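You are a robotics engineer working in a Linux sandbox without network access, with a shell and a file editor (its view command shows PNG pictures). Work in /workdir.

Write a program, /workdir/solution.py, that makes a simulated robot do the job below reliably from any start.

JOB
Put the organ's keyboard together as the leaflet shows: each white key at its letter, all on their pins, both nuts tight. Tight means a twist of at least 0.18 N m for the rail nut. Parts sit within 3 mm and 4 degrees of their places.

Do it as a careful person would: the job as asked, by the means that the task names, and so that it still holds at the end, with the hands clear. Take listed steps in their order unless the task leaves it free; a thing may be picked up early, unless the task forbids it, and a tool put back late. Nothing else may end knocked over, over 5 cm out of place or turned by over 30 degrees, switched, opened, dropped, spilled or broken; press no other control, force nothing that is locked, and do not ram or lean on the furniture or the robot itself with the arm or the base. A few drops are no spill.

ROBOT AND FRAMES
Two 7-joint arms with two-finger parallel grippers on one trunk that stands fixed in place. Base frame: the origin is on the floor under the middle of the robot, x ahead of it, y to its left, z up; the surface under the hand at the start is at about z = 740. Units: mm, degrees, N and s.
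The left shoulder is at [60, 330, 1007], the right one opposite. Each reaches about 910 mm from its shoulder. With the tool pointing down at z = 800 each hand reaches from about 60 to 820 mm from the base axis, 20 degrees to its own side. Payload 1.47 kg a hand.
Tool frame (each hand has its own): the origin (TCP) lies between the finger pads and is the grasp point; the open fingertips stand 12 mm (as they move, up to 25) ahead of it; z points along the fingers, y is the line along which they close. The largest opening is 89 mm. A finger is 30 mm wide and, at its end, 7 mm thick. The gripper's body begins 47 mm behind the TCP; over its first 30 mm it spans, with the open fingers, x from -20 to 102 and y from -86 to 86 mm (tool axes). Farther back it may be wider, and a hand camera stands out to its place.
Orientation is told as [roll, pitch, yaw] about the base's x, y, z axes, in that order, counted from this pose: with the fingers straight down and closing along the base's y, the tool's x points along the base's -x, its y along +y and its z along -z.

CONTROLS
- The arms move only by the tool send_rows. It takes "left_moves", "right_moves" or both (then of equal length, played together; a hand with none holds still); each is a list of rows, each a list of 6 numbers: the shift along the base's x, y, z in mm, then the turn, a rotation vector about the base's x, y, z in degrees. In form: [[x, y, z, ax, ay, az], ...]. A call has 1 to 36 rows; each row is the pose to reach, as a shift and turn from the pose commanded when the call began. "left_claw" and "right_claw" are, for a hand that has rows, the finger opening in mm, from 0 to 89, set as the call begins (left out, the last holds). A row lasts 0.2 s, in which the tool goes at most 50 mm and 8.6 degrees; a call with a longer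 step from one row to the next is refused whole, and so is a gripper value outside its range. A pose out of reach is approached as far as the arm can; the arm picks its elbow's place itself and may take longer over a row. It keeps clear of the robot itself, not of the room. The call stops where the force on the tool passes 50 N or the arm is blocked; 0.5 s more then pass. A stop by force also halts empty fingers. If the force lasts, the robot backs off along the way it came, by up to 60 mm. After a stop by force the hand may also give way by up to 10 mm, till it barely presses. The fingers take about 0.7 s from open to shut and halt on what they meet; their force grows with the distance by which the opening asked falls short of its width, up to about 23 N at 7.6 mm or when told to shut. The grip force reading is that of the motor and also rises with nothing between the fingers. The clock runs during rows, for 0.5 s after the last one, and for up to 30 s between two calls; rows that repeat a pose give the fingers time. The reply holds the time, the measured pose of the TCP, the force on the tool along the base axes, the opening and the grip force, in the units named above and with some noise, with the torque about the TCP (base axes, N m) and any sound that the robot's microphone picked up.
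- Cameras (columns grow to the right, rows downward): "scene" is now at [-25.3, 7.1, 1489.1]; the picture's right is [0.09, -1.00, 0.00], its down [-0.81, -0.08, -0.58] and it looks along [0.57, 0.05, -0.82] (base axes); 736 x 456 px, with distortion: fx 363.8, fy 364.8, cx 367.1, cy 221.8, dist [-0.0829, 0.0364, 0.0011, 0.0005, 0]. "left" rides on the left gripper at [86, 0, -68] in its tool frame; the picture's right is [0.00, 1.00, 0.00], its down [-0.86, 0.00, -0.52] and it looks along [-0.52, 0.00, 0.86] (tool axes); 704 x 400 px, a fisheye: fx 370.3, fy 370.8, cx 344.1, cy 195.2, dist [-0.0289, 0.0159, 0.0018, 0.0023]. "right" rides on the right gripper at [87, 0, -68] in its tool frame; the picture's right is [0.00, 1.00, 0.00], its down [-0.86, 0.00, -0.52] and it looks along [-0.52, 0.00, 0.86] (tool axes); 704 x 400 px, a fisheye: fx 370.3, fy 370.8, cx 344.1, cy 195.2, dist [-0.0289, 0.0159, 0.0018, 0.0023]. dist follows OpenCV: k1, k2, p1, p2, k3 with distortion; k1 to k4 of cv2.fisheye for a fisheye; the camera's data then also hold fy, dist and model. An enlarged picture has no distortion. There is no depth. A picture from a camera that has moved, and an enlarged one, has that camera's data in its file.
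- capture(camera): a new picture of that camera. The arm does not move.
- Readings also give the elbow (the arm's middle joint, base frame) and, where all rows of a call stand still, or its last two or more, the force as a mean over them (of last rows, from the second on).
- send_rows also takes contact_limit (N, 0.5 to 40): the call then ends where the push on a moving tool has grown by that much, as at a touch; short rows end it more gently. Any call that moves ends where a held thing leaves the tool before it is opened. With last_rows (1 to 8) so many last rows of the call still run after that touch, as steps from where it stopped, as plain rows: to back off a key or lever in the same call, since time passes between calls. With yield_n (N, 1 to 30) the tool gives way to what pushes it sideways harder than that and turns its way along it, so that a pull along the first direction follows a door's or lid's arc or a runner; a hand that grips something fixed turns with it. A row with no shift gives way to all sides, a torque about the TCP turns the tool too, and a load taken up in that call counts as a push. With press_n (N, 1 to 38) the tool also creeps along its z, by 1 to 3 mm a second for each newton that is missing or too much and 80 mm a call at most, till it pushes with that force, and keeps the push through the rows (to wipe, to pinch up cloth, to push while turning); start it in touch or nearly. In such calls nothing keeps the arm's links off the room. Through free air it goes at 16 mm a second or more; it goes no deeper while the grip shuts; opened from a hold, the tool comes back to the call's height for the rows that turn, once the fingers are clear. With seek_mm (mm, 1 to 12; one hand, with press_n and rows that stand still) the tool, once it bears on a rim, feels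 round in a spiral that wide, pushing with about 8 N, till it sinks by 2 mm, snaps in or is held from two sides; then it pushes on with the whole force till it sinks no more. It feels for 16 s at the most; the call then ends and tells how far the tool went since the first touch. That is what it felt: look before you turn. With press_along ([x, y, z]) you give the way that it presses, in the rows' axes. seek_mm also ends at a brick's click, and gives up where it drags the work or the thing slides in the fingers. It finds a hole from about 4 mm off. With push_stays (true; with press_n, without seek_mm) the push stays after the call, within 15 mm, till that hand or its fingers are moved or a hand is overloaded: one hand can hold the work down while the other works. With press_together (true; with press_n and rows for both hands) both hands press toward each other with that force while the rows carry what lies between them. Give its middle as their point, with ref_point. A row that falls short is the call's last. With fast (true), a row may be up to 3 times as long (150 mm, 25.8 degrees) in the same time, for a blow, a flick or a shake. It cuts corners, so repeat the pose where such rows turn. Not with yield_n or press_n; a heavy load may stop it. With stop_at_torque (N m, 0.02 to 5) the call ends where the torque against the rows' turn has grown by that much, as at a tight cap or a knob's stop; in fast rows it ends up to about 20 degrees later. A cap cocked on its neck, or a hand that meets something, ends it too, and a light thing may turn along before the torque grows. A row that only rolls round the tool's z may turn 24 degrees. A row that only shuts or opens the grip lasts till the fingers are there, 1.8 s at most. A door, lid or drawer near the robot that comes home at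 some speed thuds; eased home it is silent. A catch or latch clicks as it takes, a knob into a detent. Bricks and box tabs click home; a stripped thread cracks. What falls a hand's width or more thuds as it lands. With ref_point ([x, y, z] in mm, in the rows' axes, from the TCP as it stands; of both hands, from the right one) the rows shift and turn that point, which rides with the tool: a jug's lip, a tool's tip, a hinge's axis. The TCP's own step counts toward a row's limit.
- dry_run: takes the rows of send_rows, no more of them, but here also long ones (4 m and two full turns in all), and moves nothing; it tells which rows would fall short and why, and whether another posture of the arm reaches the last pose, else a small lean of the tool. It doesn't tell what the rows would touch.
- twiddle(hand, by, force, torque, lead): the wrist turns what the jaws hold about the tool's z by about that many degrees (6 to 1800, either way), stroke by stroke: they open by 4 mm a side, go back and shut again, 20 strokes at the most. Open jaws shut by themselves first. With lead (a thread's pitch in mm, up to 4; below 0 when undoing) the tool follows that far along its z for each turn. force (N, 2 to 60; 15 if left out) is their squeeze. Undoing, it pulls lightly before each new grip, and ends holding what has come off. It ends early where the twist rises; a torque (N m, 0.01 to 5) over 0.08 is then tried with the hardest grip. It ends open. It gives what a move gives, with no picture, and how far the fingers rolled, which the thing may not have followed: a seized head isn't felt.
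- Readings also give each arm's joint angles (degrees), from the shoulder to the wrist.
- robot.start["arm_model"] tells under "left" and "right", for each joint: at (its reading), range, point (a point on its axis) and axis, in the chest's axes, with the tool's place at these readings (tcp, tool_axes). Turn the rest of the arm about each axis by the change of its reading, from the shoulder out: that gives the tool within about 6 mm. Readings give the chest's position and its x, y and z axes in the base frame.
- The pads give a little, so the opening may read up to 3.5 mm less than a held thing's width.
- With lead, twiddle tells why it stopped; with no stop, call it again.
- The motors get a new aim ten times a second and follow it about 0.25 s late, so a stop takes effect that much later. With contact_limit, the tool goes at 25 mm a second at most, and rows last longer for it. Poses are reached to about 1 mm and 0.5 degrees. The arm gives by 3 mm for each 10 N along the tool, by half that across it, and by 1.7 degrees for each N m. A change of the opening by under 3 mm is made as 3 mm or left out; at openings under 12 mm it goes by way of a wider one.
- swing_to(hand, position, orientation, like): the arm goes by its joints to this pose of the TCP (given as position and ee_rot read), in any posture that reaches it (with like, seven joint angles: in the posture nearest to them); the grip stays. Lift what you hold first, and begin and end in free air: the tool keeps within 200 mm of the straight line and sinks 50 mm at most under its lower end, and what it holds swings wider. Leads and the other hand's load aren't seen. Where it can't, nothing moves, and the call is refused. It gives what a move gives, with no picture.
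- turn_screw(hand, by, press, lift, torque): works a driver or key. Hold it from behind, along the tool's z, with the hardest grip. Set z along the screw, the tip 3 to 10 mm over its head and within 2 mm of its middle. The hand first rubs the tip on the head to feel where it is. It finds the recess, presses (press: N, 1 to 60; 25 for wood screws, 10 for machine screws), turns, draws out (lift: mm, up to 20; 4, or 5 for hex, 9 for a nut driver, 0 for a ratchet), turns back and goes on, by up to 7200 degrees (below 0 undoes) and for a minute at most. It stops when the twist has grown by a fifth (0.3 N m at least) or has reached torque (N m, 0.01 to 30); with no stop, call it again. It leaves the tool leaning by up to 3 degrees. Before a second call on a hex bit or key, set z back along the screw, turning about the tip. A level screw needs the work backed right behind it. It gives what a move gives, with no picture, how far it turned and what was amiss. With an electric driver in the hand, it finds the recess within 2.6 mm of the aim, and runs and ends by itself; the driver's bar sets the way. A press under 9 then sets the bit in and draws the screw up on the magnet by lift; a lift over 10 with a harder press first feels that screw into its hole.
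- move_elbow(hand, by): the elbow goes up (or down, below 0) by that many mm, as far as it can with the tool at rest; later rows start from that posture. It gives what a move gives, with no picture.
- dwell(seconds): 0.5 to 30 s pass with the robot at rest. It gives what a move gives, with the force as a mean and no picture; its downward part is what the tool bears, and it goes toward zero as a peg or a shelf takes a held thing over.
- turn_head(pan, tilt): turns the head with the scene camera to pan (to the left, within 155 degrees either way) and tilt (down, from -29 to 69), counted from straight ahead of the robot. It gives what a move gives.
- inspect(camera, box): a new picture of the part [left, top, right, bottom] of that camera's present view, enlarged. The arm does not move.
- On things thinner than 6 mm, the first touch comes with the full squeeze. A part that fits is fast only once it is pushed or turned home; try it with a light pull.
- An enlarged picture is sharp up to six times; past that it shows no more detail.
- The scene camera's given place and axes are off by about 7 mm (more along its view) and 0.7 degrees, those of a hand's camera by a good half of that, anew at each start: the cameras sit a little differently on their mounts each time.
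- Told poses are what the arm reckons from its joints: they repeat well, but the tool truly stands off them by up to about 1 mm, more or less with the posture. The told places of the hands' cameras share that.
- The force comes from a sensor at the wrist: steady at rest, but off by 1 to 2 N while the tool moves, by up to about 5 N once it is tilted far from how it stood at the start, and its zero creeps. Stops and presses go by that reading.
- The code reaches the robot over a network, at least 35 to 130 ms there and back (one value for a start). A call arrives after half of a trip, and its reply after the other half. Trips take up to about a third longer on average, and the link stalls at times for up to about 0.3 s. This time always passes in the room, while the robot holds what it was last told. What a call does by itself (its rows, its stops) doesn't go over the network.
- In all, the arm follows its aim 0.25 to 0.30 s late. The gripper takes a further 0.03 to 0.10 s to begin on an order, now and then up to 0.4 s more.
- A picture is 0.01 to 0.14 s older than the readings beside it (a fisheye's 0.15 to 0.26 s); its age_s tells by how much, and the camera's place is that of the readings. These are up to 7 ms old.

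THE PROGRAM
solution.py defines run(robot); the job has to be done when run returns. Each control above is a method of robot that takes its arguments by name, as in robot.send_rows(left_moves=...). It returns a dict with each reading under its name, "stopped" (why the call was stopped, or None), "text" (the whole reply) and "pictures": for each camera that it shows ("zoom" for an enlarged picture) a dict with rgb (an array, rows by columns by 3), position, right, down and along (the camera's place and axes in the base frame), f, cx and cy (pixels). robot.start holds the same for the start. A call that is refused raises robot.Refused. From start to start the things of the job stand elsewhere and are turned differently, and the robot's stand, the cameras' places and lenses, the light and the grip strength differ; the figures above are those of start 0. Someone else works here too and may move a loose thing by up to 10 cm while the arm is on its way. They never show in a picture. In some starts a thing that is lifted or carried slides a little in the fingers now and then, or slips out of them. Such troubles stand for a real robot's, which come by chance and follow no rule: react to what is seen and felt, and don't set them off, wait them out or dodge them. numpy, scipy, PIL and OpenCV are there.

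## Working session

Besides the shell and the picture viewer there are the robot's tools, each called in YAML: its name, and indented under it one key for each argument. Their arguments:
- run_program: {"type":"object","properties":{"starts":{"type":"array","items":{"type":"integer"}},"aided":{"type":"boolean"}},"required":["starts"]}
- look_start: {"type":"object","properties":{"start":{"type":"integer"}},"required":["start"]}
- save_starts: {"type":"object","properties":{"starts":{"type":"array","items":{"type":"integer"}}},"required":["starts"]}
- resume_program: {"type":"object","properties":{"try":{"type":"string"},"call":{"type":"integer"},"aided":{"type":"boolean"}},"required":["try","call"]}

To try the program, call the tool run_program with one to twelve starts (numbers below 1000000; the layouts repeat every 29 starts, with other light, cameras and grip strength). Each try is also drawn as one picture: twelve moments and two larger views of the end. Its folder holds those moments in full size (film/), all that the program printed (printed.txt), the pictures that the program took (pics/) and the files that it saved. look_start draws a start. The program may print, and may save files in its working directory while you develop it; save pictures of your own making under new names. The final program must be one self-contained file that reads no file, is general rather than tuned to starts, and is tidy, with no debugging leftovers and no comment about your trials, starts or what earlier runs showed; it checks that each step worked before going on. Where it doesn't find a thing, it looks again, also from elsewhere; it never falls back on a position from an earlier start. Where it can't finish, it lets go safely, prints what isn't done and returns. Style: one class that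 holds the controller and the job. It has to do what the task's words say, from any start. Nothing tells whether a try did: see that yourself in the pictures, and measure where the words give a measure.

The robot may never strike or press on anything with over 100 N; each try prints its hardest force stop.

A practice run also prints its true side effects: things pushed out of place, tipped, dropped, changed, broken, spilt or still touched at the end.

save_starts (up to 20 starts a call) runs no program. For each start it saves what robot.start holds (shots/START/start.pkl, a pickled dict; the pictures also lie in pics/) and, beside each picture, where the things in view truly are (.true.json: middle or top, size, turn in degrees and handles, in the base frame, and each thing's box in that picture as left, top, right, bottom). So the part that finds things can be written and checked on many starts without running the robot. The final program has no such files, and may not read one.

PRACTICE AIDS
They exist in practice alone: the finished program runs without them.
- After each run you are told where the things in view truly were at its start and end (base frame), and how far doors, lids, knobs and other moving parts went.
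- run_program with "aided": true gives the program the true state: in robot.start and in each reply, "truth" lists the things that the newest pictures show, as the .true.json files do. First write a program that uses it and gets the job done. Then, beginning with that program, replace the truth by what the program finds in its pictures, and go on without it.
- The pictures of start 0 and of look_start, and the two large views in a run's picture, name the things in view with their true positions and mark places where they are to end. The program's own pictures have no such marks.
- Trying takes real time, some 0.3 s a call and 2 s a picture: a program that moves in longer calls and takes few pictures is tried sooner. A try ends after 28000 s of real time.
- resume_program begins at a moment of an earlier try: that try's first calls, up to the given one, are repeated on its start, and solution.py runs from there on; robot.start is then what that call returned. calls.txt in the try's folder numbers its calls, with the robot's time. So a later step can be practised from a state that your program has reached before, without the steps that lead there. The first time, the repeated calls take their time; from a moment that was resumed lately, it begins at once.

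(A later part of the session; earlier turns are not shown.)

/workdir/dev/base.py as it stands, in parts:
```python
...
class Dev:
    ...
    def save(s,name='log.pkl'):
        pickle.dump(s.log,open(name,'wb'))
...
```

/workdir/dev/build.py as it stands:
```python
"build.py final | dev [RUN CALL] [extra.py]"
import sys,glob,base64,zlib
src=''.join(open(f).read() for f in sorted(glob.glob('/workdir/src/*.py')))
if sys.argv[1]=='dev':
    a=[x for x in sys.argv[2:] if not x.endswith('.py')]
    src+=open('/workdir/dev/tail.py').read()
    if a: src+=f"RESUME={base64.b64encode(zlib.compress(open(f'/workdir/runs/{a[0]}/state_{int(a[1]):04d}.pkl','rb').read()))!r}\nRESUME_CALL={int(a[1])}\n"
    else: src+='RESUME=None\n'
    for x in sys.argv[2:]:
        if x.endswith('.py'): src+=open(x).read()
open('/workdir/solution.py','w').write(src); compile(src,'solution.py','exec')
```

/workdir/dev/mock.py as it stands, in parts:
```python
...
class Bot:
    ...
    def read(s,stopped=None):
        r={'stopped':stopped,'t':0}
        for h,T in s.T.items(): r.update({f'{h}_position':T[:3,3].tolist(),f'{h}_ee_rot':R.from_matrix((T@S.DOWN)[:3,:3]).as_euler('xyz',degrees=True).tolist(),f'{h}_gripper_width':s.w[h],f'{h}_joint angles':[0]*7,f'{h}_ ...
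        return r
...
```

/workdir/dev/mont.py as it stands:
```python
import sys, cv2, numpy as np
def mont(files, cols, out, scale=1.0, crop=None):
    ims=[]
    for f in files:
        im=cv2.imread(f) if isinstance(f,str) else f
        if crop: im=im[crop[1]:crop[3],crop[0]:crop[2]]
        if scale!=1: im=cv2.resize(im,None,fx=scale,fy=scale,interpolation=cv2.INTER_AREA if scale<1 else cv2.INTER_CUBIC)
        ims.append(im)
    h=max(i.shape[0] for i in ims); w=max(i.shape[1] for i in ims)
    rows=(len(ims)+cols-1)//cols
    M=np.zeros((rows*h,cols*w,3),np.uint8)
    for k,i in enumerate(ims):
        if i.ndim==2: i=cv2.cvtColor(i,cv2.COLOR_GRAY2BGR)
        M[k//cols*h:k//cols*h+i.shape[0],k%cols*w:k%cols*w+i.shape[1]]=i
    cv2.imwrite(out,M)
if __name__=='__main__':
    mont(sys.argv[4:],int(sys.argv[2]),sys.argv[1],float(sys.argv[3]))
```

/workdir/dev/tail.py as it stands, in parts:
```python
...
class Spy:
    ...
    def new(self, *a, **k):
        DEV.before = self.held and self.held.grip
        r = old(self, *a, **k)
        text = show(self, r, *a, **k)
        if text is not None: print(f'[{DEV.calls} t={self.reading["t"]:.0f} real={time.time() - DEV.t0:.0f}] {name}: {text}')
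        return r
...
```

```bash
cd /workdir; grep -v -e swing -e move_elbow $(ls -d runs/0*_start20 | tail -1)/log.txt | cut -c1-200 | head -90
```

```text
--- right nut (call 609)
[617 t=1239 real=1073] scan: SCAN [ 748. -158.] found nut[828, -216, 748]up[ 0.  0. -1.]0.63 missing []
[619 t=1276 real=1095] feel: left 3.2 F [0.2, -0.9, 0.4] stop True
[620 t=1283 real=1103] drag: DRAG nut[828, -216, 748]up[ 0.  0. -1.]0.63
right nut: no hand could get round the nut part
--- right nut (call 620)
[629 t=1293 real=1168] scan: SCAN [ 828. -216.] found nut[767, -232, 748]up[ 0.  0. -1.]0.66 missing []
   fit 0631 nut:0.64 nut:0.72
[636 t=1334 real=1195] measure_held: [ 1.7  0.  -1.2  0.   2.   0. ]
[636 t=1334 real=1195] pick_up: nut right side 2 hold 0 pitch 55 open 34 twist 94 direct False dw -0.1 [47, 66, -42, 71, -23, 50, 102]
   fit 0636 ?:0.51 ?:0.64 ?:0.75 ?:0.61 ?:0.75
[640 t=1345 real=1209] measure_held: [-0.5 -0.   0.3  0.   0.6  0. ]
   fit 0640 ?:0.61 ?:0.66 ?:0.65 ?:0.52 ?:0.60
[643 t=1353 real=1216] feel: left 1.2 F [0.1, -0.4, -0.5] stop False
[645 t=1355 real=1218] put_down: PUT [ 460.2 -119.6  755.5]
--- right nut (call 645)
[654 t=1367 real=1248] scan: SCAN [ 460. -120.] found nut[462, -119, 752]up[ 1. -0. -0.]0.59 missing []
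right nut: the nut part does not lie as it was seen
--- right nut (call 656)
   fit 0656 nut:0.43 nut:0.43
[665 t=1403 real=1295] scan: SCAN [ 462. -119.] found nut[462, -122, 754]up[ 1. -0.  0.]0.53 missing []
right nut: the nut part does not lie as it was seen
--- right nut (call 667)
   fit 0667 nut:0.32 nut:0.34
[676 t=1442 real=1344] scan: SCAN [ 462. -122.] found nut[462, -119, 752]up[1. 0. 0.]0.59 missing []
   fit 0678 nut:0.62 nut:0.62
[683 t=1477 real=1366] measure_held: [ 0.   0.   0.1 -0.2  0.   0.1]
[683 t=1477 real=1366] pick_up: nut right side 1 hold 0 pitch 55 open 34 twist -154 direct False dw -0.1 [12, 59, 11, 62, 9, 112, -158]
   fit 0683 ?:0.80
[685 t=1483 real=1374] measure_held: [-0.3  0.   0.3 -0.1 -0.3  0.1]
   fit 0685 ?:0.81
[688 t=1490 real=1381] feel: left 1.1 F [0.4, -1.3, -0.4] stop False
[690 t=1493 real=1382] put_down: PUT [ 460.3 -120.4  749.8]
--- right nut (call 690)
[700 t=1503 real=1403] scan: SCAN [ 460. -120.] found nut[460, -120, 748]0.77 missing []
   fit 0702 nut:0.81
[707 t=1527 real=1422] measure_held: [-0.2  0.   1.2 -0.1 -0.2 -0. ]
[707 t=1527 real=1422] pick_up: nut right side 0 hold 0 pitch 8 open 34 twist 121 direct True dw -0.1 [28, 12, 3, 128, -11, 44, 128]
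   fit 0707 ?:0.75 ?:0.61 ?:0.86
[709 t=1532 real=1428] measure_held: [ 0.  0.  0.  0.  0. -0.]
[709 t=1532 real=1428] bed_in: [ 0.1 -0.  -0.7 -0.2 -0.  -0.3]
   fit 0709 ?:0.84 bed:0.66
[711 t=1535 real=1431] settle: [ 0.1 -0.3 -0.1  0.1 -0.2 -0.1]
[713 t=1538 real=1435] feel: left 1.6 F [0.0, -0.6, -0.3] stop False
[714 t=1539 real=1436] feel: left 1.6 F [-0.4, -0.8, 1.4] stop False
[715 t=1539 real=1437] measure_held: [ 0.3  0.   0.1  0.1  0.1 -0. ]
   fit 0715 ?:0.81
[717 t=1542 real=1439] let_go: [0.2 0.5 0.9 0.2 0.6 0.9]
[720 t=1546 real=1443] bed_in: [ 0.1 -0.1 -0.3  0.1 -0.1 -0.2]
   fit 0720 bed:0.83
[797 t=1747 real=1639] stroke: shut -0.01 limit 0.19 end -0.17 RESIST 6 of 120
[809 t=1774 real=1667] stroke: shut -0.03 limit 0.19 end -0.17 RESIST p9 of 120
--- left nut (call 810)
[815 t=1784 real=1675] bed_in: [ 0.1  0.3 -0.3 -0.1 -0.1  0.2]
   fit 0815 bed:0.76
[820 t=1793 real=1683] stroke: shut 0.02 limit 0.17 end -0.06 RESIST 8 of 120
[832 t=1820 real=1710] stroke: shut -0.01 limit 0.20 end -0.16 RESIST p10 of 120
--- right nut (call 833)
[838 t=1830 real=1718] bed_in: [ 0.7  0.2  1.3  0.1 -0.1 -0.3]
   fit 0838 bed:0.82
[843 t=1840 real=1724] stroke: shut -0.06 limit 0.23 end -0.14 RESIST 10 of 120
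[855 t=1867 real=1750] stroke: shut -0.02 limit 0.18 end -0.25 RESIST p10 of 120
END 858 real=1754
```

```bash
cd /workdir; cat dev/leaf.py | head -20; ls tmp | grep -i -e leaf | head; ls runs/003_start0/pics runs/002_start1/pics | head -40; ls runs/048_start1095/ | grep -e scan_ | tr '\n' ' '; grep -n -B2 -A14 "def plainest" src/d_*
```

```text
from cam import *
from mont import mont
ims=[]
for s in range(20):
    st=pickle.load(open(f'shots/{s}/start.pkl','rb')); p=st['pictures']['scene']
    im=p['rgb'].astype(float)
    m=((im[...,0]>2.6*im[...,1])&(im[...,2]>0.85*im[...,1])&(im[...,0]>50)).astype(np.uint8)
    m=cv2.morphologyEx(m,cv2.MORPH_CLOSE,np.ones((3,3)))
    n,lab,stt,c=cv2.connectedComponentsWithStats(m); k=1+np.argmax(stt[1:,4])
    v,u=np.nonzero(lab==k); X=onplane(p,np.c_[u,v],761)
    (x,y),_,_=cv2.minAreaRect(X[:,:2].astype(np.float32))
    o=ortho(p,740,x+60,x+360,y-330,y+330,2)[...,::-1].copy()
    for dx in (150,200,250): cv2.line(o,(0,(360-dx)//2),(330,(360-dx)//2),(0,255,0),1)
    cv2.putText(o,str(s),(3,12),0,0.45,(0,255,255))
    ims.append(o)
mont(ims,4,'tmp/m.png')
runs/002_start1/pics:
000_left.json
000_left.png
000_right.json
000_right.png
000_scene.json
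000_scene.png

runs/003_start0/pics:
000_left.json
000_left.png
000_right.json
000_right.png
000_scene.json
000_scene.png
002_scene.json
002_scene.png
003_zoom.json
003_zoom.png
004_zoom.json
004_zoom.png
005_zoom.json
005_zoom.png
006_zoom.json
006_zoom.png
007_zoom.json
007_zoom.png
008_zoom.json
008_zoom.png
scan_0096.jpg scan_0096.pkl scan_0371.jpg scan_0371.pkl scan_0389.jpg scan_0389.pkl scan_0481.jpg scan_0481.pkl scan_0500.jpg scan_0500.pkl scan_0523.jpg scan_0523.pkl src/d_strays.py-96-
src/d_strays.py-97-
src/d_strays.py:98:def plainest(name, pose):
src/d_strays.py-99-    """The plainest of the poses that pictures cannot tell from this one."""
src/d_strays.py-100-    middle = KINDS[name].shape.middle
src/d_strays.py-101-    if name in PLAIN_BARS and pose[2, 2] < 0:
src/d_strays.py-102-        pose = rolled(pose, 180, middle)
src/d_strays.py-103-    if name == 'nut' and abs(pose[2, 2]) < 0.97:
src/d_strays.py-104-        return pose @ flat(yaw=np.degrees(np.arctan2(pose[2, 1], pose[2, 0])))
src/d_strays.py-105-    side = sides_up(Record(name=name, pose=pose))[0]
src/d_strays.py-106-    (x, y, z), facing = carry(pose, middle), pose @ side_frame(name, side)
src/d_strays.py-107-    level = flat(x, y, TABLE, yaw_of(facing)) @ lying(name, side)
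src/d_strays.py-108-    if facing[2, 2] > 0.97 and (name == 'nut' or abs(pose[2, 0]) < 0.03) and z < carry(level, middle)[2] + 3:
src/d_strays.py-109-        return level
src/d_strays.py-110-    return pose
src/d_strays.py-111-
src/d_strays.py-112-
```

```bash
cd /workdir && wc -l src/* && awk 'length>120{print FILENAME": "FNR": "length}' src/*.py; python3 dev/build.py final && wc -l solution.py && python3 -c "import ast;ast.parse(open('solution.py').read())" && grep -n -i -E "debug|truth|trial|start [0-9]|run [0-9]|open\(|pickle|imwrite" solution.py | head -20; ls runs | tail -5
```

```text
    95 src/a_geometry.py
   257 src/b_models.py
   168 src/c_vision.py
   201 src/d_finding.py
   200 src/d_strays.py
   153 src/e_plan.py
   892 src/f_job.py
  1966 total
1966 solution.py
906:    trials = []
909:        trials += [(length / size, name, row, length) for row, length in itertools.islice(rows, count)
912:    for share, name, row, length in sorted(trials, key=lambda trial: max(0, 0.85 - trial[0])):
048_start52
048_start59
048_start67
048_start70
049_start20
```

```bash
cd /workdir && cat src/e_plan.py | head -250
```

```text
# ---------------------------------------------------------------- grips and seats

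LOOK_OPENING, LOOK_HEIGHT = 50, 70
NUT_OPENING = 34
PITCHES = (0, 8, -8, 16, -16, 25, -25, 35, -35, 45, -45, 55, -55)


def side_frame(name, side):
    """Axes in a part's frame with z out of one of its sides, which are counted in quarter turns from its top."""
    return frame((0, 0, 10.5), (0, 90 * side, 0)) if name == 'nut' else frame(turn=(90 * side, 0, 0))


def sides_up(part):
    """The sides of a part that the fingers can come from, the most level first."""
    ups = [(part.pose @ side_frame(part.name, side))[2, 2] for side in range(4)]
    return [side for side in np.argsort(ups)[::-1].tolist() if ups[side] >= min(0.55, max(ups))]


def lying(name, side):
    """A part's pose on a level with one side up and its middle over the origin."""
    turned = inverse(side_frame(name, side))
    corners = carry(turned, KINDS[name].shape.corners)
    return shifted(turned, -corners.min(0) - np.ptp(corners, axis=0) * (0.5, 0.5, 0))


def lies_on_something(part):
    on_table = carry(lying(part.name, sides_up(part)[0]), KINDS[part.name].shape.middle)
    return centre_of(part)[2] > TABLE + on_table[2] + 5


def make_grip(name, side, hold, pitch, yaw):
    """Fingers across a part at hold, coming from one side and leaning by pitch along it; pose is the tool's."""
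    facing, lean = side_frame(name, side) @ flat(hold, yaw=yaw), np.sin(np.radians(pitch))
    solids = [carry(inverse(facing), solid) for solid in KINDS[name].shape.solids]
    corners = np.concatenate([each for each in solids if each[:, 0].min() < 14 and each[:, 0].max() > -14])
    flanks = corners[:, 1].min(), corners[:, 1].max()
    top = min(corners[abs(corners[:, 1] - flank) < 1, 2].max() for flank in flanks)
    depth = min((12 if side else 8) + 10 * abs(lean), top - corners[:, 2].min() - 2.5)
    anchor = (8 if name == 'nut' and side % 2 else 14) * lean
    width = flanks[1] - flanks[0]
    pose = (facing @ flat(0, np.mean(flanks), top - depth + (15 - abs(anchor)) * abs(lean))
            @ frame(turn=(0, pitch, 0)) @ DOWN @ frame((anchor, 0, -tips_ahead(width))))
    return Record(pose=pose, side=side, hold=hold, pitch=pitch, width=width,
                  cost=abs(pitch) + 0.2 * abs(hold - KINDS[name].holds[0]))


@functools.lru_cache(maxsize=None)
def grips_for(name, side):
    """All grips on one side of a kind of part, the steadiest first."""
    yaws = range(0, 360, 90 if name == 'nut' and side % 2 else 180)
    grips = [make_grip(name, side, *choice) for choice in itertools.product(KINDS[name].holds, PITCHES, yaws)]
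    return sorted(grips, key=lambda grip: grip.cost)


def spins_for(name, side, step=30):
    """The turns about the upright by which a grip stays the same grip."""
    return range(0, 180, step) if name == 'nut' and side % 2 == 0 else STILL


def drawn_back(tool, distance):
    """The pose as nearly above as the fingers can go while they stay on both sides of a part."""
    return shifted(tool, distance * unit((0, 0, 1) - tool[2, 1] * tool[:3, 1]))


def taking_over(giver, name, grip):
    """The other hand's grip on a toppled bar, a quarter turn nearer to its top than the giver's; or None.

    The two hands lean by 45 degrees, each from its own side, and both cameras point away from the robot.
    """
    facing = grip[:3, 1] * (1 if giver == 'left' else -1)
    side = max(range(4), key=lambda each: side_frame(name, each)[:3, 2] @ facing)
    for other in grips_for(name, side) if side != 2 and abs(grip[0, 2]) < 0.35 else ():
        stagger = other.pose[0, 3] - grip[0, 3]
        between_bodies = abs(stagger) + 70 * grip[0, 2] * np.sign(stagger)
        if other.pitch == 0 and other.pose[0, 0] * grip[0, 0] > 0 and min(abs(stagger), between_bodies) > 54:
            return other
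    return None


@functools.lru_cache(maxsize=None)
def turnings(name, side):
    """The hands and grips that get a toppled part a quarter turn nearer to upright.

    A bar is handed over; a nut is taken with the tool leaning one way and set down with it leaning the other.
    """
    def turns(hand, grip):
        if name == 'nut':
            return abs(grip.pitch) == 55 and (side == 2 or grip.pose[2, 2] < -0.5)
        return taking_over(hand, name, grip.pose) is not None

    return [Record(hand=hand, grip=grip, pose=None, cost=0)
            for grip, hand in itertools.product(grips_for(name, side), SHOULDERS) if turns(hand, grip)]


def seats_in_order():
    """The leaflet's steps: what goes where on the bed.

    A part is let down from entry above its seat, and may be let go once all of it is below engaged.
    Probes are the spots on its top that a fingertip checks; bias keeps a key off its neighbour.
    The play of the rail's holes lets it go on with a slight roll, which gives the arm more reach.
    """
    def seat(label, name, pose, entry, engaged, probes=(), turns=1, bias=flat(), rolls=STILL):
        return Record(label=label, name=name, entry=entry, engaged=engaged, bias=bias, rolls=rolls,
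                      poses=[pose @ flat(yaw=360 * k / turns) for k in range(turns)],
                      probes=[pose @ flat(*spot) for spot in probes], part=None)

    seats = [seat(f'key {name}', name, flat(0, pin, FELT), 30, 16.5,
                  [(-140, KINDS[name].shape.centres[0][1], 18.4), (-45, 0, 18.4)],
                  bias=flat() if name == 'C' else flat(y=-0.4, yaw=0.25))
             for name, (pin, _) in WHITE_KEYS.items()]
    seats += [seat(f'black key {number}', 'black', flat(0, pin, FELT), 32, 16.5, [(-90, 0, 28.9), (-45, 0, 28.9)])
              for number, pin in enumerate(BLACK_PINS, 1)]
    seats += [seat('front strip', 'strip', flat(-168.95, 0, 12, 90), 33, 20, [(75, 4, 22), (-75, 4, 22)], 2),
              seat('hold-down rail', 'rail', flat(STUD_X, 0, POST_TOP, 90), 37, 23,
                   [(70, 0, 11.7, 90), (-70, 0, 11.7, 90)], 2, rolls=(0, 4, -4, 7, -7))]
    return seats + [seat(f'{side} nut', 'nut', flat(STUD_X, y, THREAD_TOP), 18.5, 8.5, turns=12)
                    for side, y in (('left', STUD_Y), ('right', -STUD_Y))]


def threaded(angle):
    """A nut's way down its stud for a turn to the right."""
    return flat(z=-angle / 360, yaw=-angle)


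def misplaced(name, pose, place):
    """How far each end of a part is from where it would be at a place."""
    shape = KINDS[name].shape
    ends = [(0, 0, 0), (0, 0, 16)] if name == 'nut' else shape.middle + np.outer((0.5, -0.5), (shape.size[0], 0, 0))
    return carry(pose, ends) - carry(place, ends)


def gap(shape, pose, room):
    """The free distance between a shape and the table, the walls and the room's points with their margins."""
    corners = carry(pose, shape.corners)
    low, high = corners.min(0), corners.max(0)
    free = min(low[2] - TABLE, low[1] - room.walls[0][1], *(room.walls[1] - high[:2]), 30)
    near = room.points[((room.points[:, :3] > low - 40) & (room.points[:, :3] < high + 40)).all(1)]
    return (distances(near[:, :3], shape, pose) - near[:, 3]).min(initial=free)


def free_places(name, side, near, room):
    """Poses of a part with one side up on the bare table in front of the robot, the nearest first."""
    shape, pose = KINDS[name].shape, lying(name, side)
    half = carry(pose, shape.corners).max(0)[:2]
    for x, y in sorted(itertools.product(span(340, 620, 40), around(360, 40)), key=lambda at: np.hypot(*(at - near))):
        nearby = room.points[np.hypot(*(room.points[:, :2] - (x, y)).T) < half[0] + 50, :3]
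        for yaw in range(0, 360, 30):
            place = flat(x, y, TABLE, yaw)
            if (carry(place @ pose, shape.corners)[:, 0].min() > room.walls[0][0] + 60
                    and not (abs(carry(inverse(place), nearby)[:, :2]) < half + 25).all(1).any()):
                yield place @ pose
```

```bash
cd /workdir && ls runs/003_start0/pics | head -20; python3 -c "
from PIL import Image
import glob
fs=sorted(glob.glob('runs/003_start0/pics/*zoom.png'))[:8]
print(fs)
ims=[Image.open(f).convert('RGB') for f in fs]
print([i.size for i in ims])
w=max(i.size[0] for i in ims);h=max(i.size[1] for i in ims)
S=Image.new('RGB',(w*3,h*2))
for k,i in enumerate(ims[:6]): S.paste(i,((k%3)*w,(k//3)*h))
S.thumbnail((1800,1400)); S.save('/tmp/leaf.png')
"
```

```text
000_left.json
000_left.png
000_right.json
000_right.png
000_scene.json
000_scene.png
002_scene.json
002_scene.png
003_zoom.json
003_zoom.png
004_zoom.json
004_zoom.png
005_zoom.json
005_zoom.png
006_zoom.json
006_zoom.png
007_zoom.json
007_zoom.png
008_zoom.json
008_zoom.png
['runs/003_start0/pics/003_zoom.png', 'runs/003_start0/pics/004_zoom.png', 'runs/003_start0/pics/005_zoom.png', 'runs/003_start0/pics/006_zoom.png', 'runs/003_start0/pics/007_zoom.png', 'runs/003_start0/pics/008_zoom.png']
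[(736, 454), (736, 454), (736, 454), (736, 454), (736, 454), (736, 454)]
```

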